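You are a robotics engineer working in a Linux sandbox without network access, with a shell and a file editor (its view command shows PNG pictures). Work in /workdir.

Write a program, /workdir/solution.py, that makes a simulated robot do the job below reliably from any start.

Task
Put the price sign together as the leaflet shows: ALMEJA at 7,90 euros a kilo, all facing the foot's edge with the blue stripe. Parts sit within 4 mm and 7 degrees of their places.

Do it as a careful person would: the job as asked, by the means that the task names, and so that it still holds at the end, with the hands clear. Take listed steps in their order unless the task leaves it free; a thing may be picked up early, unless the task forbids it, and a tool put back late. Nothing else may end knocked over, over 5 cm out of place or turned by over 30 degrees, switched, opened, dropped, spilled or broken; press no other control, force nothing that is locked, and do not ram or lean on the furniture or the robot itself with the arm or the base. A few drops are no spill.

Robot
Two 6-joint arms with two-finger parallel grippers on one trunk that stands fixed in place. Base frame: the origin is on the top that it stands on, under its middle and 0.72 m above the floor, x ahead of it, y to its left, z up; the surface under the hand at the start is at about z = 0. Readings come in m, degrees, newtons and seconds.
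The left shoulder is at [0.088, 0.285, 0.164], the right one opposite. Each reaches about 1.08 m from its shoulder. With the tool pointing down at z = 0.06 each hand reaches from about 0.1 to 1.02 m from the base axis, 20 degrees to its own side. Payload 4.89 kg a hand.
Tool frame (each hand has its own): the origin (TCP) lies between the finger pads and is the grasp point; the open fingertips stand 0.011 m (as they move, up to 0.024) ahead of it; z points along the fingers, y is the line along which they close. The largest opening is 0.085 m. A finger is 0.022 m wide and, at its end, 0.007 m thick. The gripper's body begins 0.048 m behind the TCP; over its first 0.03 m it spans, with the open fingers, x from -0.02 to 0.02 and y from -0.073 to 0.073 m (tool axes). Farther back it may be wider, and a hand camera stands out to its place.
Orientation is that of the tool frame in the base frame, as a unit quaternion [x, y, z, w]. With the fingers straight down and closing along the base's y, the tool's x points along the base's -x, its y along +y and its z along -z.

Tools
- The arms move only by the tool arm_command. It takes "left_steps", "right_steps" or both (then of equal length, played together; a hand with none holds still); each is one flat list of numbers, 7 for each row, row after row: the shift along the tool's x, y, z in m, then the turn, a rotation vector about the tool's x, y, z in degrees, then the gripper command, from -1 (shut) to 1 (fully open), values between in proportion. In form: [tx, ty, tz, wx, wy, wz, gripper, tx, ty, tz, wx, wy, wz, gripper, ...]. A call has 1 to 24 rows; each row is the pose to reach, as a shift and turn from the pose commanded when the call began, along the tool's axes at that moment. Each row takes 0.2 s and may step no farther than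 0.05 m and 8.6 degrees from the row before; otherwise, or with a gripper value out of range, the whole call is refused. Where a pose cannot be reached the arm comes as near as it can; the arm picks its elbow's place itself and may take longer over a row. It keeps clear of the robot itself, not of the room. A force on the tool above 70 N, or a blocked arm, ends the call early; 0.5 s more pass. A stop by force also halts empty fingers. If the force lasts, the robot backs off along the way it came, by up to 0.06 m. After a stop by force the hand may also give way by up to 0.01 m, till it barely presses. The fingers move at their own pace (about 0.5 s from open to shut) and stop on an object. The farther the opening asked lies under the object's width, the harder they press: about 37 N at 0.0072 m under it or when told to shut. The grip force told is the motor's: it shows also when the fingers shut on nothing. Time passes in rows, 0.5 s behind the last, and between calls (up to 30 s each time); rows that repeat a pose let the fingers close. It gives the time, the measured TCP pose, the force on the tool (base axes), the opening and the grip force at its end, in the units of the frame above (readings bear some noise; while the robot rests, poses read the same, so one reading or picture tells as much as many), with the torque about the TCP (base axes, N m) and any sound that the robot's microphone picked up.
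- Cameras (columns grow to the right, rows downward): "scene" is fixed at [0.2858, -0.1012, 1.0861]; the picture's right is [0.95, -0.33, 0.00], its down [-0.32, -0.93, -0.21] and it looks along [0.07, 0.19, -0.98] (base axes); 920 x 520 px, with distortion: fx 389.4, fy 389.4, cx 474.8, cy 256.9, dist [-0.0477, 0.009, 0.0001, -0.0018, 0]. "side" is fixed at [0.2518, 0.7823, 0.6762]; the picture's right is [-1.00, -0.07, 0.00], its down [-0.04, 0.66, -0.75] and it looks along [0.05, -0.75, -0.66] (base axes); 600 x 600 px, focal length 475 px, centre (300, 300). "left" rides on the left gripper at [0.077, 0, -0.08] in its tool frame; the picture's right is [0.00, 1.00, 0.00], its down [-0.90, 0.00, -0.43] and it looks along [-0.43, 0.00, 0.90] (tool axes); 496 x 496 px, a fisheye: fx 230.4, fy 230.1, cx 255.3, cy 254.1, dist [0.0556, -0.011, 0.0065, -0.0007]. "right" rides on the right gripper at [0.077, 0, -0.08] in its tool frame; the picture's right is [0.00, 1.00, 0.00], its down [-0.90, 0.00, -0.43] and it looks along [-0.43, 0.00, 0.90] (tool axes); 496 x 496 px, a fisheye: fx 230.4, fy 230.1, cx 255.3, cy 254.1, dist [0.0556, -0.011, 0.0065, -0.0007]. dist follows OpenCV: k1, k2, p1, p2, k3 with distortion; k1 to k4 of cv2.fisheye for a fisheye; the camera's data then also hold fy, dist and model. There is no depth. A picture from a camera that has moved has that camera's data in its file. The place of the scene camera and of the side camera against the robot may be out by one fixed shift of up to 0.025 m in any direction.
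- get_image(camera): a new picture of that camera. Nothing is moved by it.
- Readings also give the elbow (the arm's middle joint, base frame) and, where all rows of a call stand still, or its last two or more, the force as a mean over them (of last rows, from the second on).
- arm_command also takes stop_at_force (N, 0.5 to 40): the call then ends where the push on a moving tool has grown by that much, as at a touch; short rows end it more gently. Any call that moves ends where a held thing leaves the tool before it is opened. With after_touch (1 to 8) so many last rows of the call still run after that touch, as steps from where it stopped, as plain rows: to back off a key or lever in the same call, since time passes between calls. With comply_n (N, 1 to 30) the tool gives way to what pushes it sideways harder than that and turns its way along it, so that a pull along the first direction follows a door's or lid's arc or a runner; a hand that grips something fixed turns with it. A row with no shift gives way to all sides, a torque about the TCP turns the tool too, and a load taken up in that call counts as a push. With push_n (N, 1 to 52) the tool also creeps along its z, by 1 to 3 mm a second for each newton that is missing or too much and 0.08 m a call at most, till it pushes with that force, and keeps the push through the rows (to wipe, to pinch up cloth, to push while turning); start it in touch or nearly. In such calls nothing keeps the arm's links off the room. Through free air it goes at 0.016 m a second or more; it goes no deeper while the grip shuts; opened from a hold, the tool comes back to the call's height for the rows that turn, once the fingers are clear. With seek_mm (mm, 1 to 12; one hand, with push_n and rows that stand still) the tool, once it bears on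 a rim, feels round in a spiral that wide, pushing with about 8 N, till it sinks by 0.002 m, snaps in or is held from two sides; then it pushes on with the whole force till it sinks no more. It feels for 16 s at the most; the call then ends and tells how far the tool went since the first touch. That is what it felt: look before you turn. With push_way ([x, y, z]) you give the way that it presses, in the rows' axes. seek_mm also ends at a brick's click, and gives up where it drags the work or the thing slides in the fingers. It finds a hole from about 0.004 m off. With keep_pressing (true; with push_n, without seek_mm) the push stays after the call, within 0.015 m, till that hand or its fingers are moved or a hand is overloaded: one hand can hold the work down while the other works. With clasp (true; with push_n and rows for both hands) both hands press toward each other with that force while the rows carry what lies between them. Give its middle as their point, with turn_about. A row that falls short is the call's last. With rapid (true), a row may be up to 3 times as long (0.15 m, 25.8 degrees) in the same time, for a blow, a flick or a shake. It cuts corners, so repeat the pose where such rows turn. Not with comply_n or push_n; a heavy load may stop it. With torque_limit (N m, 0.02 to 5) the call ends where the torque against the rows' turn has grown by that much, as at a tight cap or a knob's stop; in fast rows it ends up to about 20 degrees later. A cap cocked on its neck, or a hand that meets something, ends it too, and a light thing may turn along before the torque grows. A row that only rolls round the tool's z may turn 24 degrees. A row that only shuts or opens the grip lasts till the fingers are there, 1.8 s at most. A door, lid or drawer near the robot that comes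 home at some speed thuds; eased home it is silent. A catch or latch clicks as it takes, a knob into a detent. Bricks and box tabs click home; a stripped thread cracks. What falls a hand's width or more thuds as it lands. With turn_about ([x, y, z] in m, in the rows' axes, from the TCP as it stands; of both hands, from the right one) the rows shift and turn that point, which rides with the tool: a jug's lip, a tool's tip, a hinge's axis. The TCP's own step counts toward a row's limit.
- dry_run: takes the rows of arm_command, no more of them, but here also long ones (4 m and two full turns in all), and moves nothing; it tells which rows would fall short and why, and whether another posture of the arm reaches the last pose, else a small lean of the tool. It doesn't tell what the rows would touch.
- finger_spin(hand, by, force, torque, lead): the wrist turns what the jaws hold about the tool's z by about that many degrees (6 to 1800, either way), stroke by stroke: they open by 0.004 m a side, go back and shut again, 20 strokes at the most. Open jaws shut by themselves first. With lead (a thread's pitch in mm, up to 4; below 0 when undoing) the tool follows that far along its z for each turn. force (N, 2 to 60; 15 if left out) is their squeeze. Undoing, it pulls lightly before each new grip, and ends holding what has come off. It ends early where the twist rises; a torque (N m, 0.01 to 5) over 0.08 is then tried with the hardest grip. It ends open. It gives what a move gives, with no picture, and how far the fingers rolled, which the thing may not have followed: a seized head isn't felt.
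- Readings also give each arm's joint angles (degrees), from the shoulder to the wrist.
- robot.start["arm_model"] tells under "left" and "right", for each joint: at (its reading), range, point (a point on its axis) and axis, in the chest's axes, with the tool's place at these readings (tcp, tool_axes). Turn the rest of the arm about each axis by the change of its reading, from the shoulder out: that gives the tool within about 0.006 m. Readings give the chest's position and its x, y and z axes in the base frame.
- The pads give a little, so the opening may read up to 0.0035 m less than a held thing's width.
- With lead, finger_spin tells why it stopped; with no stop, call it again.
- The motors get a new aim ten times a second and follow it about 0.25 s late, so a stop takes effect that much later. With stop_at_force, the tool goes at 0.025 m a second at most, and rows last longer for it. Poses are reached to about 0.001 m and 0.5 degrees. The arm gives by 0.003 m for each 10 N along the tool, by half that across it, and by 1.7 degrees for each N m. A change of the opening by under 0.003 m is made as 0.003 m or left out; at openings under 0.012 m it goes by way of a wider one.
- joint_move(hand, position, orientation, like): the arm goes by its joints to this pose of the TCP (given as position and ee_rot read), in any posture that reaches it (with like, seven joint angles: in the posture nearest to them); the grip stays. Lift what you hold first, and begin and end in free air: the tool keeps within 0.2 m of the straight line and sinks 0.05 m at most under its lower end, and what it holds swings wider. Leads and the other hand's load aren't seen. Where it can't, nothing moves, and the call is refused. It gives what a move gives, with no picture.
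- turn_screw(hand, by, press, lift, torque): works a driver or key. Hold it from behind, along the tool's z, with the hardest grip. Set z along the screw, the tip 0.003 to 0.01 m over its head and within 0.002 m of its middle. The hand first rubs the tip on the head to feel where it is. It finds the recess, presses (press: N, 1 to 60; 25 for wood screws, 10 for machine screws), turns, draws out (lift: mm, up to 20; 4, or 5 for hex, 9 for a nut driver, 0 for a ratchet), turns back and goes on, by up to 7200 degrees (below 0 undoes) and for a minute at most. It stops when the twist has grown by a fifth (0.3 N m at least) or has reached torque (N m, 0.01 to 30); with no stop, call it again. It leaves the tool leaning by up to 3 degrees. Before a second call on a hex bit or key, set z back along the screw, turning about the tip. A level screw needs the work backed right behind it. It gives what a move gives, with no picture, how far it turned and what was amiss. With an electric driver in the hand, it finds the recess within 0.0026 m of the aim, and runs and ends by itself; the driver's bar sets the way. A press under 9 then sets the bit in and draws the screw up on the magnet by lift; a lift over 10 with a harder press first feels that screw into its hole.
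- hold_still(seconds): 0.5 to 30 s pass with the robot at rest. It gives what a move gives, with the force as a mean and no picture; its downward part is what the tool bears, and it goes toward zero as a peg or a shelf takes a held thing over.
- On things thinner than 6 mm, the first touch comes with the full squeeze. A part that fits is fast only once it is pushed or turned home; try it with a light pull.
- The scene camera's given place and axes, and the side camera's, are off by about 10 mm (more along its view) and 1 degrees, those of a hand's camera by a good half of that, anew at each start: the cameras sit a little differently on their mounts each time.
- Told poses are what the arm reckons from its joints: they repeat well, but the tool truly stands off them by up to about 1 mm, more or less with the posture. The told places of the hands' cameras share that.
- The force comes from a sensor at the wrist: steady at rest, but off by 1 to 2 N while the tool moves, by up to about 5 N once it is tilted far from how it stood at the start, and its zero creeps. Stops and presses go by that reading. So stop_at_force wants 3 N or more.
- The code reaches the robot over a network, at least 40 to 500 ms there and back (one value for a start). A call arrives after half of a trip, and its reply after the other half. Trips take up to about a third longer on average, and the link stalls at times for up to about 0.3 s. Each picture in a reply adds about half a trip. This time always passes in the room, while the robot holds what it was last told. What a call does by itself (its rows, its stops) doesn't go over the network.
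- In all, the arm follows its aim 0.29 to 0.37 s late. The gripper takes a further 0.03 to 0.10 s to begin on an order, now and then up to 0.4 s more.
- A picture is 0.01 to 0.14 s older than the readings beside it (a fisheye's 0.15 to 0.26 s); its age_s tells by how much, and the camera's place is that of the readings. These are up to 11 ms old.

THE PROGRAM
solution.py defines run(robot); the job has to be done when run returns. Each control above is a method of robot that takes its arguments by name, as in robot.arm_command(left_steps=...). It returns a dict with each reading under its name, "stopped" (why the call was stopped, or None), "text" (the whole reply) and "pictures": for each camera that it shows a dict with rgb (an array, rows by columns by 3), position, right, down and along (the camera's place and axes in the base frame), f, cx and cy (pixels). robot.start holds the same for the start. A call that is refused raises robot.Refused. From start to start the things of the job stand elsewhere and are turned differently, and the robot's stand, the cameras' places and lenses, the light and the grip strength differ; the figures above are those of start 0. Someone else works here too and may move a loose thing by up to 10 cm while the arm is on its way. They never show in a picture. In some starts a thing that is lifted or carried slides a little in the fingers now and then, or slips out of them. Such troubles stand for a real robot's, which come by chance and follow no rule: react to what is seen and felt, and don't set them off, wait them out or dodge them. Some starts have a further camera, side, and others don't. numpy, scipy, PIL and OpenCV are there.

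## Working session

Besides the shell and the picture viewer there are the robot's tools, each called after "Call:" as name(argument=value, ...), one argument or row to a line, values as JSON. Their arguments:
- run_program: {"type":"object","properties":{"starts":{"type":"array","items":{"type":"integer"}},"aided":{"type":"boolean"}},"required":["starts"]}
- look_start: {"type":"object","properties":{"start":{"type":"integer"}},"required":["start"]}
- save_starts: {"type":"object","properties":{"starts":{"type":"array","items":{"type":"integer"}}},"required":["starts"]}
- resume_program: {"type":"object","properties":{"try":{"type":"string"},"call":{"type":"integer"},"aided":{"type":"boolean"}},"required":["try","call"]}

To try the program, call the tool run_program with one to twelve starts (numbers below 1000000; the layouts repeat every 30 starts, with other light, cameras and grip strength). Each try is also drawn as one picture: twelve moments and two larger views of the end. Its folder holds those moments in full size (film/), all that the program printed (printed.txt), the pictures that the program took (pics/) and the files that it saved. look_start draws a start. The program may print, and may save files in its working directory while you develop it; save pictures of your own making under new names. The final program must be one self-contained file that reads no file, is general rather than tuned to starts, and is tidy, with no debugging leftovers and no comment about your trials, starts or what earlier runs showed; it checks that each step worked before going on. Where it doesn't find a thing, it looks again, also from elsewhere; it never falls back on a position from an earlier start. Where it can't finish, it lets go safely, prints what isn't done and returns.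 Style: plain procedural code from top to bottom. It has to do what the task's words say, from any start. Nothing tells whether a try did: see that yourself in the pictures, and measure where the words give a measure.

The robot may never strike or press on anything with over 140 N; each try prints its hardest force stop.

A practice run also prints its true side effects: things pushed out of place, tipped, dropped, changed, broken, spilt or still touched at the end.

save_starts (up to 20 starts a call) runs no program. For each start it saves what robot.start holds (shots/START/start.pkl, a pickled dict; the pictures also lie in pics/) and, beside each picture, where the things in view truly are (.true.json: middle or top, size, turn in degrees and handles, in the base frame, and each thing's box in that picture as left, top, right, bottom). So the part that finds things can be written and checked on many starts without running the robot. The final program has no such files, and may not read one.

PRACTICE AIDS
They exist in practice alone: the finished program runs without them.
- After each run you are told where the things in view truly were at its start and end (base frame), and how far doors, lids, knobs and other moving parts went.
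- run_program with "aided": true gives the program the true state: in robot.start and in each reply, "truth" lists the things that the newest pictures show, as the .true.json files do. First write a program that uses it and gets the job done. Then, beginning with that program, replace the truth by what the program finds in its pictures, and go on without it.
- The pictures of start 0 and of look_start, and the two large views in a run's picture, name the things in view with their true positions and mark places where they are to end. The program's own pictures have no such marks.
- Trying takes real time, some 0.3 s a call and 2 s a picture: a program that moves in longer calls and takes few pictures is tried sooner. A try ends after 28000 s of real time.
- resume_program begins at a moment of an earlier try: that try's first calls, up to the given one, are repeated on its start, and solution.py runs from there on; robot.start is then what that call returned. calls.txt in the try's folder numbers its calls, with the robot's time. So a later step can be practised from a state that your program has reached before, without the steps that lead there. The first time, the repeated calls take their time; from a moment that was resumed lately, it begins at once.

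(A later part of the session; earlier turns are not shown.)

```bash
cd /workdir && cat src/e_find.py src/h_survey.py
```

```text
# ---------------------------------------------------------------- finding things

MAP_STEP = 0.005
MAP_X, MAP_Y = np.arange(-0.05, 0.85, MAP_STEP), np.arange(-0.85, 0.85, MAP_STEP)
COARSE, FINE = (6, 4, 2.5, 1.5, 1), (1.5, 1, 0.7, 0.5)
SLACK = leeway(0.4, 0.06)
MOUNTS = leeway(6, 0.6)
ON_TABLE = leeway(30, 0.01, 0.3, 10)
LOOSE = leeway(15, 15)
SNUG = leeway(1.5, 2)

# The ways in which a thing may rest.
RESTS = {"foot": [np.eye(4)], "tile block": [np.eye(4)], "plate block": [np.eye(4)], "leaflet": [turn("x", -30)],
         "stem": [turn("x", 90), turn("y", 90), np.eye(4)],
         "holder": [turn("x", roll) for roll in range(0, 360, 30)],
         "plate": [turn("x", roll) for roll in (90, -45, 45, 0, 180)],
         "tile": [turn("x", roll) for roll in (90, -45, 45, 135, -135, 0, 180)] + [turn("x", roll) @ turn("y", 90) for roll in (-45, 45, 0)]}
FLAT = ("foot", "tile block", "plate block")


def from_side(T, *direction):
    """A direction that is given in a thing's frame."""
    return T[:3, :3] @ unit(np.array(direction, float))


def centre_of(cell, name):
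    return apply(cell.things[name], middle_of(name))


def top_view(cell, views, colour, height, things):
    """A map of the level at this height: 1 where the views show the colour. For the pale colours, bare table is -1."""
    points = grid(MAP_X, MAP_Y, [height])
    free = thing_gaps(things, np.c_[points, np.full(len(points), 0.003)]) > 0
    evidence, count = np.zeros(len(points)), np.zeros(len(points))
    for view in views:
        camera = camera_of(cell, view)
        seen = free & (norm(points - camera[:3, 3], axis=1) < 0.65)
        seen[seen] = in_sight(camera, points[seen], view.robot, things)
        evidence[seen] += sample_at(cell, view, view.colours[colour], points[seen])
        if colour in ("grey", "white"):
            evidence[seen] -= sample_at(cell, view, view.colours["table"], points[seen])
        count[seen] += 1
    return (evidence / (count + 0.3)).reshape(len(MAP_X), -1).astype(np.float32)


def footprint_match(level, half, yaw, pool):
    """For each place on a map, by how much a rectangle there stands out from its four sides, pooled into one."""
    count = int((norm(half) + 0.02) / MAP_STEP) + 1
    reach = np.arange(-count, count + 1) * MAP_STEP
    local = (grid(reach, reach) @ turn("z", yaw)[:2, :2]).reshape(len(reach), -1, 2)
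    beyond = np.abs(local) - half
    masks = [beyond.max(2) < 0] + [(beyond[..., 1 - k] < 0.002) & (np.abs(side * local[..., k] - half[k] - 0.009) < 0.007)
                                   for k in (0, 1) for side in (-1, 1)]
    inside, *sides = (cv2.filter2D(level, -1, mask / mask.sum(), borderType=cv2.BORDER_CONSTANT) for mask in masks)
    return inside - pool(sides, axis=0)


def best_matches(level, half, pool, count):
    """The level poses at which a rectangle stands out most from a map, well apart from each other."""
    yaws = np.arange(0, 180, 6)
    matches = np.array([footprint_match(level, half, yaw, pool) for yaw in yaws])
    best = matches.max(0)
    for _ in range(count):
        i, j = np.unravel_index(best.argmax(), best.shape)
        yield shift(MAP_X[i], MAP_Y[j]) @ turn("z", yaws[matches[:, i, j].argmax()])
        best[max(i - 6, 0):i + 7, max(j - 6, 0):j + 7] = -9


def guesses(cell, views, name, things, each, floor=0.0):
    """Rough poses of a thing on this floor: for each way to rest, the best matches of its footprint with the top view.
    What stands on an edge is also looked for at the level of its top."""
    kind, colour = kind_of(name), colour_of(name)
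    # On a pale block the white plate is only a little brighter, but it is so on all sides.
    pool = np.max if colour == "white" else np.mean
    level_at = functools.cache(lambda height: top_view(cell, views, colour, floor + height, things))
    found = []
    for rest in RESTS[kind]:
        corners = apply(rest, np.vstack([grid(*zip(*corner_pair)) for corner_pair in SHAPES[kind]]))
        low, high = corners.min(0), corners.max(0)
        size, centred = high - low, shift(*-(low + high)[:2] / 2, floor - low[2]) @ rest
        for height in [0.035 if kind == "holder" else 0.006] + [round(size[2] - 0.002, 3)] * int(size[:2].min() < 0.013):
            found += [T @ turn("z", half_turn) @ centred
                      for T in best_matches(level_at(height), size[:2] / 2, pool, each) for half_turn in (0, 180)]
    return found


def colour_share(cell, views, colour, points, things):
    """How fully these points, each view's own, have this colour, from 0 to 1. It is 1 if none is in sight."""
    matches = [match for view, own in zip(views, points)
               for match in sample_at(cell, view, view.colours[colour], own)[in_sight(camera_of(cell, view), own, view.robot, things)]]
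    return ramp(np.mean(matches), 0.1, 0.6) if matches else 1


def agreement(cell, views, name, things):
    """How well the views bear out a thing's pose, from 0 to 1, by its edges and by its colour: on the whole,
    for the direction in which it is borne out least, and as one score. Also the count of edge points in sight."""
    supported, possible, showing, within = np.zeros((3, 3)), np.zeros((3, 3)), [], []
    for view in views:
        points, _, across, outline = edges = visible_edges(cell, view, name, things)
        if len(points) > 5:
            found, strength, by_thing, _ = edge_evidence(cell, view, name, things[name], edges, 1.0)
            ways = unit(by_thing[:, :3])
            supported += ways.T * (strength * np.exp(-0.5 * found ** 2)).max(1) @ ways
            expected = np.where(outline, 1, 0.4) * (1 - 0.8 * sample_at(cell, view, view.glare, apply(things[name], points)))
            possible += ways.T * expected @ ways
            showing.append(view)
            within.append(apply(things[name], (points - 0.0025 * across)[outline]))
    # Colour tells nothing of the stem and the foot, which mirror what is round them, or of the plate in the holder's shade.
    telling = name not in {"stem", "foot"} | cell.seated & {"ALMEJA plate"}
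    colour = colour_share(cell, showing, colour_of(name), within, without(things, name)) if telling else 1
    whole = np.trace(supported) / (np.trace(possible) + 12)
    least = max(eigh(supported + 3 * whole * np.eye(3), possible + 3 * np.eye(3))[0][0], 0)
    # One straight edge alone may belong to anything.
    score = colour * np.sqrt(whole * least) * ramp(np.linalg.eigvalsh(possible)[1], 0, 1)
    return SimpleNamespace(whole=colour * whole, least=colour * least, score=score, points=np.trace(possible))


def best_views(cell, views, name, things, count):
    """The views that show most of a thing's edges, clear of glare."""
    def shown(view):
        return np.sum(1 - sample_at(cell, view, view.glare, apply(things[name], visible_edges(cell, view, name, things)[0])))

    return sorted(views, key=shown, reverse=True)[:count]


def score_of(cell, views, name):
    return agreement(cell, best_views(cell, views, name, cell.things, 4), name, cell.things).score


def placed(things, name, T):
    """The things with one of them at a new pose. The foot and the blocks take along the parts that are on them."""
    riders = {}
    if name in FLAT and name in things:
        for part, part_pose in without(things, *FLAT, "leaflet").items():
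            local = inv(things[name]) @ part_pose
            if np.all(np.abs(apply(local, middle_of(part))[:2]) < extent_of(name)[:2] / 2):
                riders[part] = T @ local
    return {**things, **riders, name: T}


def gaps_round(name, things):
    """The gaps between a part and the table, and the nearest other thing. They are below 0 where they overlap."""
    hollow = np.c_[EDGES["holder"][:, :3], np.zeros(len(EDGES["holder"]))]
    balls = moved(things[name], hollow if name == "holder" else part_balls(name))
    solids = dict(SHAPES, leaflet=[box(400, 150, 0, 297, y=80)])
    return ((balls[:, 2] - balls[:, 3]).min(),
            min((box_distance(solids[kind_of(other)], apply(inv(T), balls[:, :3])) - balls[:, 3]).min()
                for other, T in without(things, name).items()))


def best_fit(cell, views, name, things, poses, spread, blurs):
    """Fits a thing from each of these poses. Returns the best score and its pose. A part that is not held must neither
    float nor reach into something else. The foot must show its stripe, and have the holder above it once that is on."""
    results = [(0, None)]
    for T in poses:
        trial = placed(things, name, T)
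        near = best_views(cell, views, name, trial, 4)
        fit(cell, near, trial, {name: spread}, blurs)
        score = agreement(cell, near, name, trial).score
        if name == "foot" and "holder" in cell.seated:
            on_top = placed(things, name, trial[name])
            score = (score + best_fit(cell, views, "holder", on_top, [on_top["holder"]], SNUG, COARSE[1:])[0]) / 2
        elif name == "foot":
            score *= colour_share(cell, near, "blue", [apply(trial[name], STRIPE_LINE)] * len(near), trial)
        elif name not in (*FLAT, "leaflet", *in_hands(cell)):
            gap = min(gaps_round(name, trial))
            score *= ramp(gap, -0.008, -0.004) * ramp(gap, 0.012, 0.005)
        results.insert(-1, (score, trial[name]))
    return max(results, key=lambda result: result[0])


def settle(cell, views, name):
    """A small part that leans on nothing lies flat on the table, unless the views speak clearly against that."""
    T = cell.things[name]
    if name != "holder" and gaps_round(name, resting(cell))[1] > 0.004:
        flat = squared_to(T, UP, centre_of(cell, name))
        flat[2, 3] += np.abs(flat[2, :3]) @ extent_of(name) / 2 - centre_of(cell, name)[2]
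        score, flat = best_fit(cell, views, name, cell.things, [flat], leeway(3, 0.01, 0.7, 3), (2.5, *FINE))
        note("settle", name, score, score_of(cell, views, name), apart(T, flat)[1])
        if score > 0.7 * score_of(cell, views, name):
            cell.things[name] = flat


def upside_down(cell, views, name):
    """A plate or tile looks much the same with its tab at the other end. Returns that pose if it fits better, else None."""
    T, spread = cell.things[name], leeway(1.5, 2, 1)
    heights = middle_of(name)[2], SHAPES[kind_of(name)][0][:, 2].mean()
    as_it_is = best_fit(cell, views, name, cell.things, [T], spread, (2.5, *FINE))[0]
    score, over = best_fit(cell, views, name, cell.things, [T @ shift(z=2 * z) @ turn("y", 180) for z in heights], spread, (2.5, *FINE))
    note("wayup", name, as_it_is, score)
    return over if score > as_it_is + 0.025 else None


# ---------------------------------------------------------------- taking stock

SURVEY = ((0.44, -0.33, 70), (0.30, -0.04, 0), (0.27, -0.12, -100), (0.42, -0.36, -55))     # the right tool's x, y, yaw
SURVEY_HEIGHT = 0.32
# The scores from which a thing counts as seen where it is expected, as found anywhere, and as found beyond doubt.
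FAINT, FOUND, SURE = 0.26, 0.35, 0.5
IN_SLEEVE = leeway(1.5, 5, 1, 2)
IN_SEAT = leeway(1, 0.5, 0.7, 1.5)
SLEEVES = {"plate": ("plate block", PLATE_SLEEVES, 10), "tile": ("tile block", TILE_SLEEVES, 12)}


def look_over_table(cell):
    """Pictures of the whole table from above, by both hands. After failures they are taken from other places.
    A hand that holds a part stays well within the table."""
    cell.overview = []
    for hand in sorted(HANDS, key=lambda hand: -cell.tool[hand][2, 3]):
        with contextlib.suppress(Lost):
            park(cell, OTHER[hand])
        for x, y, yaw in SURVEY + cell.random.uniform(-1, 1, (4, 3)) * [0.03, 0.05, 25] * (cell.failures > 1):
            place = (x - 0.04, max(y, -0.22), SURVEY_HEIGHT + 0.06) if hand in cell.held else (x, y, SURVEY_HEIGHT)
            if try_travel(cell, hand, MIRROR[hand] @ pose(place) @ turn("z", yaw) @ TOOL_DOWN @ MIRROR[hand]):
                cell.overview.append(look(cell, hand, at_held=False))
    if len(cell.overview) < 4:
        cell.overview += [look(cell, hand, at_held=False) for hand in HANDS]


def look_closer(cell):
    """Adds slanting looks at the foot and the blocks to the overview."""
    for name, azimuth in zip(2 * FLAT, cell.random.uniform(0, 360) + np.repeat([0, 180], 3)):
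        hand = "left" if centre_of(cell, name)[1] + 0.1 * np.sin(np.radians(azimuth)) > 0 else "right"
        park(cell, OTHER[hand])
        cell.overview.append(look_at(cell, hand, name, centre_of(cell, name), [from_side(turn("z", azimuth), 1, 0, 1.2)], 0.27))


def find_flat_things(cell):
    """Finds the foot and the blocks, and from them roughly how the cameras sit on the hands."""
    cell.things = {}
    for name in (*FLAT, "foot"):
        others = without(cell.things, name)
        poses = guesses(cell, cell.overview, name, others, 3 if others else 1)
        cell.things[name] = best_fit(cell, cell.overview, name, others, poses, ON_TABLE, COARSE)[1]
        cell.mount = dict.fromkeys(HANDS, np.eye(4))
        for view in cell.overview:
            view.slack = np.eye(4)
        fit(cell, cell.overview, cell.things, dict.fromkeys(cell.things, ON_TABLE), COARSE, SLACK, MOUNTS)


def locate(cell, name, poses, spread, blurs, needed):
    """Notes a thing at the best of these poses if its score in the overview is above what is needed. Returns that score, else 0."""
    score, T = best_fit(cell, cell.overview, name, resting(cell), poses, spread, blurs)
    note("locate", name, score, len(poses))
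    if score <= needed:
        return 0
    cell.things.update(placed(resting(cell), name, T))
    return score


def free_sleeves(cell, kind):
    """The poses of parts in those sleeves of their block in which none is known to stand."""
    block, sleeves, floor = SLEEVES[kind]
    poses = {index: cell.things[block] @ shift(x / 1000, y / 1000, floor / 1000) for index, (x, y) in enumerate(sleeves)}
    return {index: T for index, T in poses.items() if all(apart(T, other)[0] > 0.008 for other in without(cell.things, block).values())}


def search_large(cell, name):
    """Makes sure of the foot, a block or the leaflet: where it was, or else anywhere on the table."""
    known = [cell.things[name]] if name in cell.things else []
    score = locate(cell, name, known, ON_TABLE, FINE, FOUND)
    if score < SURE:
        poses = guesses(cell, cell.overview, name, without(resting(cell), name), 3)
        if name == "leaflet":
            spread, blurs = LOOSE, (20, 12, 8, *COARSE)
        else:
            spread, blurs, poses = ON_TABLE, COARSE, [T for T in poses if all(T[:3, 0] @ old[:3, 0] > 0 for old in known)]
        if not locate(cell, name, poses + known, spread, blurs, max(score, FOUND)) and not score:
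            raise Lost(f"the {name} is not to be seen")
    if name == "leaflet":
        cell.things[name] = facing(cell.things[name], centre_of(cell, name) + UP)


def search_table(cell, name, poses, needed):
    """Looks for a part at these poses and all over the table. A small part most likely lies flat,
    but it may also lean, lie on something else, or have dropped into its place."""
    kind, others = kind_of(name), without(resting(cell), name)
    poses = poses + guesses(cell, cell.overview, name, others, 1 if kind == "holder" else 3)
    if kind != "holder":
        if score := locate(cell, name, poses, ON_TABLE, COARSE, max(needed, SURE + 0.05)):
            return score
        poses += guesses(cell, cell.overview, name, others, 3, 0.012)
    if name in STEPS and STEPS[name][0] in cell.seated:
        poses += [place_of(cell, name) @ turn("x", lean) for lean in (-12, 0, 12)]
    best = best_fit(cell, cell.overview, name, others, poses, LOOSE, COARSE)[1]
    nearby = [best @ shift(x, 0, z) for x, z in grid((0, -0.01, 0.01, -0.02, 0.02), (0, -0.01, 0.01))]
    return locate(cell, name, nearby, LOOSE, COARSE[1:], needed)


def search(cell, name):
    """Looks for a part. Returns its score if it is found, else 0. A plate most likely stands in its sleeve, though in
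    bright light the white one hardly shows there. So any other place has to fit clearly better."""
    cell.things.pop(name, None)
    cell.strays.discard(name)
    sleeves = list(free_sleeves(cell, "plate").values()) if kind_of(name) == "plate" else []
    score = locate(cell, name, sleeves, IN_SLEEVE, (2.5, *FINE), FAINT)
    needed = score + 0.3 / (1 + doubts_about(cell, name)) if score else FOUND
    if score < SURE and (elsewhere := search_table(cell, name, sleeves, needed)):
        cell.strays |= {name} if kind_of(name) in SLEEVES else set()
        return elsewhere
    # Standing in its socket, the stem mirrors the table and hardly shows.
    return score if name != "stem" else locate(cell, name, [place_of(cell, name)], IN_SEAT, (2.5, *FINE), FAINT)


def doubts_about(cell, name):
    """How often a thing has not been seen at its present pose."""
    return sum(other == name and (name in in_hands(cell) or apart(T, cell.things[name])[0] < 0.01) for other, T in cell.doubts)


def forget(cell, name):
    del cell.things[name]
    for known in (cell.seated, cell.faced, cell.read):
        known.discard(name)


def place_of(cell, name):
    """Where a part belongs, given where the part that takes it truly is."""
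    parent, place, _ = STEPS[name]
    T = cell.things[parent] @ place
    if parent == "stem":
        upright = cell.things["foot"] @ STEPS["stem"][1] @ place
        return pose((*T[:2, 3], upright[2, 3]), upright[:3, :3])
    return T


def sits_well(cell, name):
    """Whether a part is in its socket, which leaves it less than 2 mm of play. The rest is for errors of sight."""
    middle = pose(middle_of(name))
    return close_to(place_of(cell, name) @ middle, cell.things[name] @ middle, 0.0065, 9)


def survey(cell):
    """Checks that each known thing is still where it was, and looks for the others."""
    look_over_table(cell)
    if not cell.calibrated:
        find_flat_things(cell)
    if "holder" in cell.seated and score_of(cell, cell.overview, "foot") > FOUND and score_of(cell, cell.overview, "holder") < 0.05:
        print("The sign has come apart.")
        for name in cell.seated - {"foot"}:
            forget(cell, name)
    for name in (*FLAT, "leaflet"):
        search_large(cell, name)
    # Once in their deep sockets, the stem and the holder go wherever the foot goes.
    for name, T in without(resting(cell), *FLAT, "leaflet", *cell.seated & {"stem", "holder"}).items():
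        spread = IN_SEAT if name in cell.seated else SNUG
        needed = FAINT if name in cell.seated or (kind_of(name) == "tile" and not doubts_about(cell, name)) else SURE
        if not locate(cell, name, [T], spread, (2.5, *FINE), needed):
            # A part that was in its place stays known, and so gets a closer look before it is given up.
            if name not in cell.seated:
                forget(cell, name)
            cell.seated.discard(name)

    if "holder" not in cell.things:
        search(cell, "holder")
    for index, T in free_sleeves(cell, "tile").items():
        names = [name for name in ("kg tile", f"unread {index} tile") if name not in cell.things]
        any(locate(cell, name, [T], IN_SLEEVE, (2.5, *FINE), FAINT) for name in names)
    for name in ("yellow plate", "ALMEJA plate", "stem", *cell.put_off):
        if name not in cell.things:
            search(cell, name)


def calibrate(cell):
    """Close looks from several sides, with the overview, tell how the cameras sit on the hands."""
    views = list(cell.overview)
    for hand in HANDS:
        park(cell, OTHER[hand])
        for side in (-1, 1):
            views.append(look_at(cell, hand, "foot", centre_of(cell, "foot"), [(side, 0, 1.2)]))
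    leeways = {name: leeway(5, 0.01, 0.5, 3) if name in FLAT else SNUG for name in without(cell.things, "leaflet")}
    fit(cell, views, cell.things, leeways, (4, 2.5, *FINE), SLACK, MOUNTS)
    confirm(cell, views, "foot")
    cell.calibrated = True


# ---------------------------------------------------------------- reading the print

# The strokes of the figures on the black tiles, in mm from the top left of the face.
FIGURES = {
    "0": [[(19, 8), (11, 11), (8, 24), (11, 37), (19, 40), (27, 37), (30, 24), (27, 11), (19, 8)]],
    "9": [[(29, 22), (18, 27), (9, 24), (8, 14), (18, 8), (27, 12), (30, 24), (27, 36), (18, 40), (9, 36)]],
    "4": [[(25, 41), (25, 8), (6, 32), (33, 32)]],
    "7": [[(5, 12), (21, 12), (12, 31)], [(30, 28), (29, 35)]],
    "2": [[(6, 15), (10, 11), (17, 11), (19, 17), (6, 31), (20, 31)], [(30, 28), (29, 35)]],
}


def face_picture(cell, view, name, T):
    """The front of a tile or plate at this pose, a pixel for each mm, or None if the view does not show it well."""
    low, high = SHAPES[kind_of(name)][0]
    heights, widths = np.arange(high[2] - 0.003, low[2] + 0.002, -0.001), np.arange(low[0] + 0.002, high[0] - 0.001, 0.001)
    points = apply(T, grid(heights, [low[1]], widths)[:, ::-1])
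    camera = camera_of(cell, view)
    pixels = project(view.lens, apply(inv(camera), points)).reshape(len(heights), -1, 2)
    area = cv2.contourArea(pixels[[0, 0, -1, -1], [0, -1, -1, 0]].astype(np.float32))
    shown = in_sight(camera, points[::7], view.robot, without(cell.things, name)).mean()
    return sample(view.image, pixels)[..., 1] if area > 0.25 * len(points) and shown > 0.8 else None


def figure_on(picture):
    """The figure that a tile's face shows, or None if that is not clear."""
    likeness = {}
    for figure, strokes in FIGURES.items():
        drawn = cv2.polylines(np.zeros_like(picture), [np.array(stroke) for stroke in strokes], False, 1, 6)
        likeness[figure] = cv2.matchTemplate(picture, cv2.GaussianBlur(drawn, (0, 0), 1.5)[3:-3, 2:-2], cv2.TM_CCOEFF_NORMED).max()
    second, best = sorted(likeness, key=likeness.get)[-2:]
    note("figure", best, float(likeness[best]), second, float(likeness[second]))
    return best if likeness[best] > max(0.65, likeness[second] + 0.04) else None


def facing(T, point):
    """A tile's or plate's pose, turned round if need be so that its front is toward this point."""
    return T if apply(inv(T), point)[1] < 0 else T @ turn("z", 180)


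def read_face(cell, view, name):
    """Notes which face of a tile or plate bears its print, and names a black tile by its figure.
    Tells whether the view was good enough for that."""
    T = facing(cell.things[name], camera_of(cell, view)[:3, 3])
    picture = face_picture(cell, view, name, T)
    if picture is None:
        return False
    middle = picture[5:-5, 5:-5]
    contrast = np.std(middle - cv2.GaussianBlur(middle, (0, 0), 5))
    printed = contrast > 10
    note("print", name, float(contrast))
    cell.things[name] = T if printed else T @ turn("z", 180)
    cell.faced.add(name)
    if not printed or colour_of(name) != "black" or name in cell.read:
        return True
    figure = figure_on(picture)
    true_name = f"{figure} tile"
    if figure is None or true_name in without(cell.things, name):
        return False
    if true_name != name:
        cell.things[true_name] = cell.things[name]
        cell.strays |= {true_name} if name in cell.strays else set()
        cell.faced.add(true_name)
        forget(cell, name)
    cell.read.add(true_name)
    return True


def look_at_print(cell, name):
    """Looks at the face of a tile or plate that should bear its print, and reads all of that kind in sight."""
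    if name not in cell.faced:
        cell.things[name] = facing(cell.things[name], 0.2 * UP)
    target, front = centre_of(cell, name), from_side(cell.things[name], 0, -1, 0)
    hand = "left" if (target[1] > 0) == (cell.failures % 2 == 0) else "right"
    park(cell, OTHER[hand])
    either_face = not name.startswith("unread") and front[2] < 0.5
    view = look_at(cell, hand, name, target, [front + 0.9 * UP] + [0.9 * UP - front] * int(either_face), 0.18)
    alike = [other for other in cell.things if kind_of(other) == kind_of(name) and other not in cell.seated]
    refit(cell, [view], dict.fromkeys(alike, leeway(1.5, 2, 0.7)), (2.5, *FINE))
    confirm(cell, [view], name)
    for other in alike:
        if other not in cell.faced or other.startswith("unread"):
            read_face(cell, view, other)


def find_part(cell, name):
    """Makes sure that a part's pose is known, with its front the right way round."""
    if colour_of(name) == "black":
        unread = [other for other in cell.things if other.startswith("unread")]
        for other in 2 * sorted(unread, key=lambda other: cell.things[other][0, 3]):
            if name not in cell.things and other in cell.things:
                look_at_print(cell, other)
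    if name not in cell.things and search(cell, name) < SURE:
        look_closer(cell)
        if not search(cell, name):
            raise Lost(f"the {name} is not to be seen")
    if not cell.held:
        settle(cell, cell.overview, name)
    if kind_of(name) in SLEEVES and name not in cell.faced:
        look_at_print(cell, name)
        if name not in cell.faced:
            raise Trouble(f"the print of the {name} is not to be seen")
```

View /workdir/tmp/s.png

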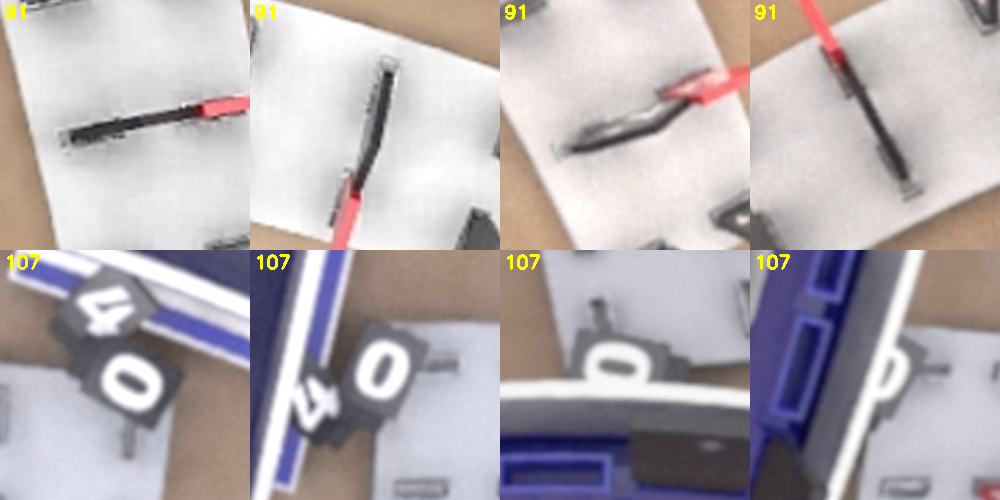

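```bash
cd /workdir && cat src/i_do.py
```

```text
# ---------------------------------------------------------------- keeping track

THIN = 0.02         # a part thinner than this lies square between the pads, and can only slide and swivel there
# The agreement, on the whole and at the least, that close views must show.
PROOF = {"foot": (0.22, 0.17), "stem": (0.15, 0.1), "holder": (0.3, 0.25), "plate": (0.3, 0.22), "tile": (0.2, 0.12)}


def update_holds(cell):
    for hand, (name, _) in cell.held.items():
        cell.held[hand] = name, inv(cell.tool[hand]) @ cell.things[name]


def refit(cell, views, leeways, blurs):
    """Fits things to these views, and keeps what is known of the holds in step."""
    fit(cell, views, cell.things, leeways, blurs, SLACK)
    update_holds(cell)


def confirm(cell, views, name):
    """Makes sure that the views show a thing at its pose. A pose that outlasts new surveys needs less proof."""
    if name in cell.strays - cell.seated and (over := upside_down(cell, views, name)) is not None:
        cell.things[name] = over
        update_holds(cell)
        raise Trouble(f"the {name} is the other way up")
    seen = agreement(cell, views, name, cell.things)
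    note("confirm", name, seen.whole, seen.least)
    if np.divide((seen.whole, seen.least), PROOF[kind_of(name)]).min() < 0.75 ** doubts_about(cell, name):
        cell.doubts.append((name, cell.things[name]))
        raise Lost(f"the {name} is not where it should be")


def check_surroundings(cell, views):
    """Makes sure that none of the large things in sight has been moved."""
    for name in {*FLAT, "holder"} & set(resting(cell)):
        scene = dict(cell.things)
        fit(cell, views, scene, {name: SNUG}, (4, 2.5, 1.5, 1))
        seen = agreement(cell, views, name, scene)
        note("around", name, seen.whole, seen.least, seen.points)
        if seen.points > 80 and seen.whole < 0.2 * 0.75 ** doubts_about(cell, name):
            cell.doubts.append((name, cell.things[name]))
            raise Lost(f"the {name} has been moved")


def in_fingers(cell, hand, shift_mm, degrees):
    """The leeway of a held part."""
    askew = 0.05 if cell.width[hand] < THIN else degrees
    return np.r_[[shift_mm / 1000] * 3, np.radians([askew, degrees, askew])]


def track_held(cell, views, hand):
    """Finds how a part sits in the fingers, where it may have slid or turned."""
    name = cell.held[hand][0]
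    pads = cell.tool[hand] @ shift(z=fingertip(cell.width[hand]) - 0.008)
    if cell.width[hand] < THIN:
        cell.things[name] = squared_to(cell.things[name], pads[:3, 1], pads[:3, 3])
    expected, spread = cell.things[name], in_fingers(cell, hand, 5, 8)
    refit(cell, views, {name: spread}, (4, 2.5, *FINE))
    seen = agreement(cell, views, name, cell.things)
    if seen.least < 0.4:
        slides = [pads @ shift(x, 0, z) @ turn("y", angle) @ inv(pads) @ expected
                  for x, z, angle in grid((-0.02, -0.01, 0, 0.01, 0.02), (-0.01, 0, 0.01), (-36, -18, 0, 18, 36))]
        score, T = best_fit(cell, views, name, cell.things, slides, spread, COARSE)
        if score > seen.score + 0.07:
            cell.things[name] = T
            refit(cell, views, {name: spread}, FINE)
    note("held", name, to_twist(inv(expected) @ cell.things[name]))
    confirm(cell, views, name)


def track_sign(cell, views, more_leeways=()):
    """Fits the sign as far as it is built, together with the part that is on its way in."""
    before = cell.things["foot"]
    fit(cell, views, cell.things, {"foot": leeway(2, 0.01, 0.3, 1)}, (4, 2.5, *FINE), SLACK)
    for name in cell.seated - {"foot"}:
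        cell.things[name] = cell.things["foot"] @ inv(before) @ cell.things[name]
    leeways = {**dict.fromkeys(cell.seated & {"stem", "holder"}, IN_SEAT), "foot": leeway(0.5, 0.01, 0.3, 0.3), **dict(more_leeways)}
    refit(cell, views, leeways, (2.5, *FINE))
    confirm(cell, views, "holder" if "holder" in cell.seated else "foot")


# ---------------------------------------------------------------- handling

STEM_TURNS = [about_middle("stem", turn("x", over) @ turn("z", about)) for over, about in grid((0, 180), (0, 180))]
AIMS, AIM_STEP = [(0, 0), (0, 1), (0, -1), (1, 0), (-1, 0), (1, 1), (-1, -1), (1, -1), (-1, 1)], 0.0018


def close_on(cell, hand, name, grip):
    """From the stand-off, goes in and shuts the fingers on a part."""
    tool = cell.things[name] @ grip.pose
    glide(cell, hand, tool @ shift(z=-STAND_OFF))
    short = feel(cell, hand, tool, 0.005, 5)
    if short < 0.003:
        if grip.width > 0.04 and name != "holder" and abs(grip.pose[1, 2]) > 0.6:
            # A flat part has little edge to hold by. The fingertips feel for what it lies on, and shut just over that.
            advance = fingertip(grip.width) - fingertip(grip.opening)
            feel(cell, hand, tool @ shift(z=advance + 0.004), 0.001, 3)
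            note("floor", (inv(tool) @ cell.tool[hand])[2, 3] - advance)
            glide(cell, hand, cell.tool[hand] @ shift(z=-advance - 0.0005))
        set_grip(cell, hand, 0)
        note("closed", name, short, cell.width[hand], grip.width)
        if -0.0035 < cell.width[hand] - grip.width < 0.003:
            cell.held_width[hand] = cell.width[hand]
            return
    set_grip(cell, hand, max(grip.opening, cell.width[hand] + 0.005))
    glide(cell, hand, tool @ shift(z=-STAND_OFF))
    raise Lost(f"the {hand} hand did not get the {name}")


def let_go(cell, hand):
    """Opens the fingers and backs away."""
    opening = present_grip(cell, hand).opening
    del cell.held[hand]
    set_grip(cell, hand, opening)
    glide(cell, hand, cell.tool[hand] @ shift(z=-STAND_OFF), 0.012)


def pick_up(cell, hand, name, grip):
    tool = cell.things[name] @ grip.pose
    set_grip(cell, hand, grip.opening)
    go_to(cell, hand, tool @ shift(z=-STAND_OFF), [tool, shift(z=RISE) @ tool])
    views = [look(cell, hand)]
    refit(cell, views, {name: leeway(1.5, 2, 0.7)}, (2.5, *FINE))
    settle(cell, views, name)
    confirm(cell, views, name)
    check_surroundings(cell, views)
    close_on(cell, hand, name, grip)
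    cell.held[hand] = name, inv(grip.pose)
    if feel(cell, hand, shift(z=0.02) @ cell.tool[hand], 0.004, 15) > 0.004:
        let_go(cell, hand)
        raise Lost(f"the {name} does not come free")
    glide(cell, hand, shift(z=RISE - 0.02) @ cell.tool[hand])


def hand_over(cell, giver, name, plan):
    """The other hand takes the part in the air."""
    taker, grip = OTHER[giver], plan.second_grip
    go_to(cell, giver, plan.meeting @ plan.grip.pose)
    set_grip(cell, taker, grip.opening)
    travel(cell, taker, plan.meeting @ grip.pose @ shift(z=-STAND_OFF))
    track_held(cell, [look(cell, hand) for hand in HANDS], giver)
    if not hands_clear(present_grip(cell, giver), grip, 0.004):
        raise Trouble(f"the {name} has slid in the fingers")
    close_on(cell, taker, name, grip)
    cell.held[taker] = name, inv(cell.tool[taker]) @ cell.things[name]
    let_go(cell, giver)
    park(cell, giver)


def fetch(cell, name, plan):
    """Gets a part into a hand as planned. Returns that hand."""
    note("plan", name, plan, cell.things[name], cell.things[name])
    if plan.hand not in cell.held:
        pick_up(cell, plan.hand, name, plan.grip)
    if plan.second_grip is None:
        return plan.hand
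    hand_over(cell, plan.hand, name, plan)
    return OTHER[plan.hand]


def set_aside(cell, name):
    """Sets a part down, turned as it is, on a bare patch of the table away from where it is now."""
    bare = top_view(cell, cell.overview, "grey", 0.004, resting(cell)) < -0.4
    room = cv2.distanceTransform(bare.astype(np.uint8), cv2.DIST_L2, 5) * MAP_STEP
    spots = grid(MAP_X[::6], MAP_Y[::6], [0])[room[::6, ::6].ravel() > norm(extent_of(name)) / 2 + 0.01]
    spots = spots[np.argsort(norm(spots - centre_of(cell, name), axis=1))][:24:3]
    balls = moved(cell.things[name], part_balls(name))
    underneath = centre_of(cell, name) * [1, 1, 0] + UP * (balls[:, 2] - balls[:, 3]).min()
    goals = [pose(spot - underneath) @ cell.things[name] for spot in spots]
    plan = plan_carry(cell, name, goals, handover=False)
    if plan is None:
        raise Lost(f"there is no way to set the {name} aside")
    hand = fetch(cell, name, plan)
    tool = goals[plan.goal] @ inv(cell.held[hand][1])
    go_to(cell, hand, shift(z=RISE) @ tool, [tool])
    feel(cell, hand, shift(z=-0.006) @ tool, 0.004, 4)
    let_go(cell, hand)


def drag(cell, name):
    """Slides a flat part, under a fingertip, to where there is more room round it."""
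    plan = plan_drag(cell, name) if name != "holder" and abs(cell.things[name][2, 1]) > 0.85 else None
    if plan is None:
        raise Lost(f"the {name} is out of reach")
    hand, press, way = plan
    tool = cell.things[name] @ press.pose
    note("drag", name, hand, way.round(3), float(np.degrees(np.arccos(-tool[2, 2]))))
    set_grip(cell, hand, 0)
    go_to(cell, hand, tool @ shift(z=-STAND_OFF), [tool, pose(way) @ tool])
    if 0.001 < feel(cell, hand, tool @ shift(z=0.006), 0.003, 3) < 0.012:
        start = cell.tool[hand]
        play(cell, hand, line(start, pose(way) @ start, [0, 0, 0, *eased(13)]),
             push_n=4, push_way=[float(v) for v in -start[2, :3]], stop_at_force=25)
        cell.things[name] = pose(way) @ cell.things[name]
    glide(cell, hand, cell.tool[hand] @ shift(z=-STAND_OFF), 0.012)


def sink(cell, hand, home, depth):
    """Lowers a held part into its socket, till it stands on the bottom. On the rim, it is tried a little aside."""
    name = cell.held[hand][0]
    for x, y in AIMS:
        aim = pose(from_side(cell.things["foot"], x, y, 0) * AIM_STEP) @ home
        glide(cell, hand, shift(z=depth + 0.005) @ aim)
        heights = [np.inf]
        # Rubbing ends a move too, so it goes on for as long as the part gets deeper, and more firmly once past the rim.
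        while len(heights) < 2 or heights[-1] < heights[-2] - 0.001:
            heights.append(feel(cell, hand, shift(z=-0.008) @ aim, 0.002, 9 if heights[-1] < depth - 0.005 else 4) - 0.008)
            note("aim", x, y, heights[-1])
            if heights[-1] < -0.0065:
                raise Lost(f"the {name} found no bottom")
            if heights[-1] < 0.0035:
                return
    raise Trouble(f"the {name} did not go in")


def put_in(cell, hand, name):
    """Brings the held part over its place, lines it up under the other hand's eye, and sets it in."""
    parent, _, depth = STEPS[name]
    watcher = OTHER[hand]

    def over_place(height):
        return place_of(cell, name) @ shift(z=height) @ inv(cell.held[hand][1])

    way = [over_place(0), over_place(RISE), over_place(0) @ shift(z=-STAND_OFF)]
    go_to(cell, hand, way[1], way)
    mouth = apply(place_of(cell, name), 0.015 * UP)
    sides = [[from_side(cell.things["foot"], x, y, 0.7) for y in (-1, 1)] for x in (-0.6, 0.6)]
    views = [look_at(cell, watcher, parent, mouth, sides[0], 0.18, way), look(cell, hand)]
    track_held(cell, views, hand)
    track_sign(cell, views, {name: in_fingers(cell, hand, 1.5, 2)})
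    check_surroundings(cell, views)
    note("high", name, to_twist(inv(place_of(cell, name)) @ cell.things[name]))
    if not close_to(way[0], over_place(0), 0.01, 7):
        raise Trouble(f"the {name} has slid in the fingers")

    glide(cell, hand, over_place(RISE))
    try:
        if feel(cell, hand, over_place(depth + 0.007), 0.005, 4) > 0.003:
            raise Trouble(f"the {name} met something above its place")
        views = [look(cell, watcher), look_at(cell, watcher, parent, mouth, sides[1], 0.18, way), look(cell, hand)]
        track_held(cell, views, hand)
        track_sign(cell, views, {name: in_fingers(cell, hand, 1.5, 2)})
        note("low", name, to_twist(inv(place_of(cell, name)) @ cell.things[name]))
        sink(cell, hand, over_place(0), depth)
    except Trouble:
        if hand in cell.held:
            glide(cell, hand, shift(z=way[1][2, 3] - cell.tool[hand][2, 3]) @ cell.tool[hand], 0.01)
        raise
    let_go(cell, hand)
    cell.things[name] = place_of(cell, name)
    views = [look(cell, watcher), look(cell, hand)]
    track_sign(cell, views, {name: SNUG})
    confirm(cell, views, name)
    note("done", name, to_twist(inv(place_of(cell, name)) @ cell.things[name]))
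    if not sits_well(cell, name):
        raise Lost(f"the {name} does not sit well")


def in_the_way(cell, name):
    """A part that has to go before this one can be done, or None: a wrong tile in its pocket, or the holder over the stem."""
    if name == "stem" and "holder" in cell.things:
        if "stem" in cell.things and cell.failures != 5:
            lifted = np.array([moved(shift(z=up) @ cell.things["stem"], part_balls("stem")) for up in np.linspace(0.01, RISE, 5)])
            return "holder" if thing_gaps({"holder": cell.things["holder"]}, lifted).min() < 0.003 else None
        return "holder" if cell.failures in (1, 5) else None
    return next((other for other, T in without(cell.things, name, *cell.seated).items()
                 if kind_of(other) == "tile" and apart(T, place_of(cell, name))[0] < 0.01), None)


def inspect(cell, names):
    """Looks at parts in their places, from two sides in front of the sign, and reads their print."""
    sides = [from_side(cell.things["foot"], x, -1, 0.7) for x in (-0.6, 0.6)]
    hand = "left" if centre_of(cell, "foot")[1] + 0.1 * sum(sides)[1] > 0 else "right"
    target = np.mean([centre_of(cell, name) for name in names], axis=0)
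    park(cell, OTHER[hand])
    views = [look_at(cell, hand, names[0], target, [side], 0.2) for side in sides]
    track_sign(cell, views)
    for name in names:
        poses = [cell.things[name]] + [place_of(cell, name) @ turn("x", lean) for lean in (0, -10, 10)]
        cell.things[name] = best_fit(cell, views, name, cell.things, poses, IN_SEAT, (2.5, *FINE))[1]
        confirm(cell, views, name)
        if kind_of(name) in SLEEVES and not any(read_face(cell, view, name) for view in views):
            views.append(look_at(cell, hand, name, centre_of(cell, name), [sum(sides)], 0.2))
            if not read_face(cell, views[-1], name):
                raise Trouble(f"the print of the {name} is not to be seen")
        note("final", name, to_twist(inv(place_of(cell, name)) @ cell.things.get(name, np.eye(4))))
        if name not in cell.things or not sits_well(cell, name):
            cell.seated.discard(name)
            raise Lost(f"the {name} does not sit well")


def assemble(cell, name):
    """Gets a part into its place."""
    if not cell.held and (other := in_the_way(cell, name)) is not None:
        set_aside(cell, other)
        survey(cell)
    find_part(cell, name)
    turns = STEM_TURNS if name == "stem" else [np.eye(4)]
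    goals = [place_of(cell, name) @ T for T in turns]
    cell.things[name] = min((cell.things[name] @ T for T in turns), key=lambda T: apart(T, goals[0])[1])
    update_holds(cell)
    if not cell.held and sits_well(cell, name):
        inspect(cell, [name])
    else:
        plan = plan_carry(cell, name, goals)
        if plan is None and kind_of(name) == "tile" and not cell.held and name not in cell.put_off:
            cell.put_off.add(name)
            raise Trouble(f"the {name} has to wait till the other tiles have made room")
        if plan is None or cell.failures == 6:
            (set_aside if cell.held else drag)(cell, name)
            raise Lost(f"there was no good grip on the {name}")
        hand = fetch(cell, name, plan)
        cell.held[hand] = name, cell.held[hand][1] @ inv(turns[plan.goal])
        cell.things[name] = cell.tool[hand] @ cell.held[hand][1]
        put_in(cell, hand, name)
    cell.seated.add(name)


# ---------------------------------------------------------------- the job

def build_sign(cell):
    """Goes through the steps, and takes stock again when one fails. Tells whether the sign is done."""
    lost, failures_in_all = True, 0
    while cell.failures < 12 and failures_in_all < 40:
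        try:
            if lost:
                survey(cell)
                lost = False
            if not cell.calibrated:
                calibrate(cell)
            missing = in_hands(cell) + sorted(without(STEPS, *cell.seated), key=lambda name: name in cell.put_off)
            if not missing:
                inspect(cell, list(STEPS)[1:])
                return True
            if missing[0] not in STEPS:
                set_aside(cell, missing[0])
                continue
            assemble(cell, missing[0])
            cell.failures, cell.doubts = 0, []
        except (Trouble, cell.robot.Refused) as trouble:
            note("TROUBLE")
            print(f"Trying again: {trouble}.")
            cell.failures, failures_in_all = cell.failures + 1, failures_in_all + 1
            lost = lost or isinstance(trouble, Lost) or cell.failures % 3 == 0
    return False


def withdraw(cell, hand):
    """Puts down what the hand still holds, and parks it."""
    try:
        if hand in cell.held:
            set_aside(cell, cell.held[hand][0])
        park(cell, hand)
    except (Trouble, cell.robot.Refused) as trouble:
        print(f"The {hand} hand is not parked: {trouble}.")


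def run(robot):
    cell = new_cell(robot)
    for hand in HANDS:
        glide(cell, hand, shift(z=max(0, SURVEY_HEIGHT + 0.02 - cell.tool[hand][2, 3])) @ cell.tool[hand])
    done = build_sign(cell)
    for hand in sorted(HANDS, key=lambda hand: hand not in cell.held):
        withdraw(cell, hand)
    missing = [name for name in STEPS if name not in cell.seated]
    print("The sign is put together." if done else f"Not done: {', '.join(missing) or 'the last check of the sign'}.")
```

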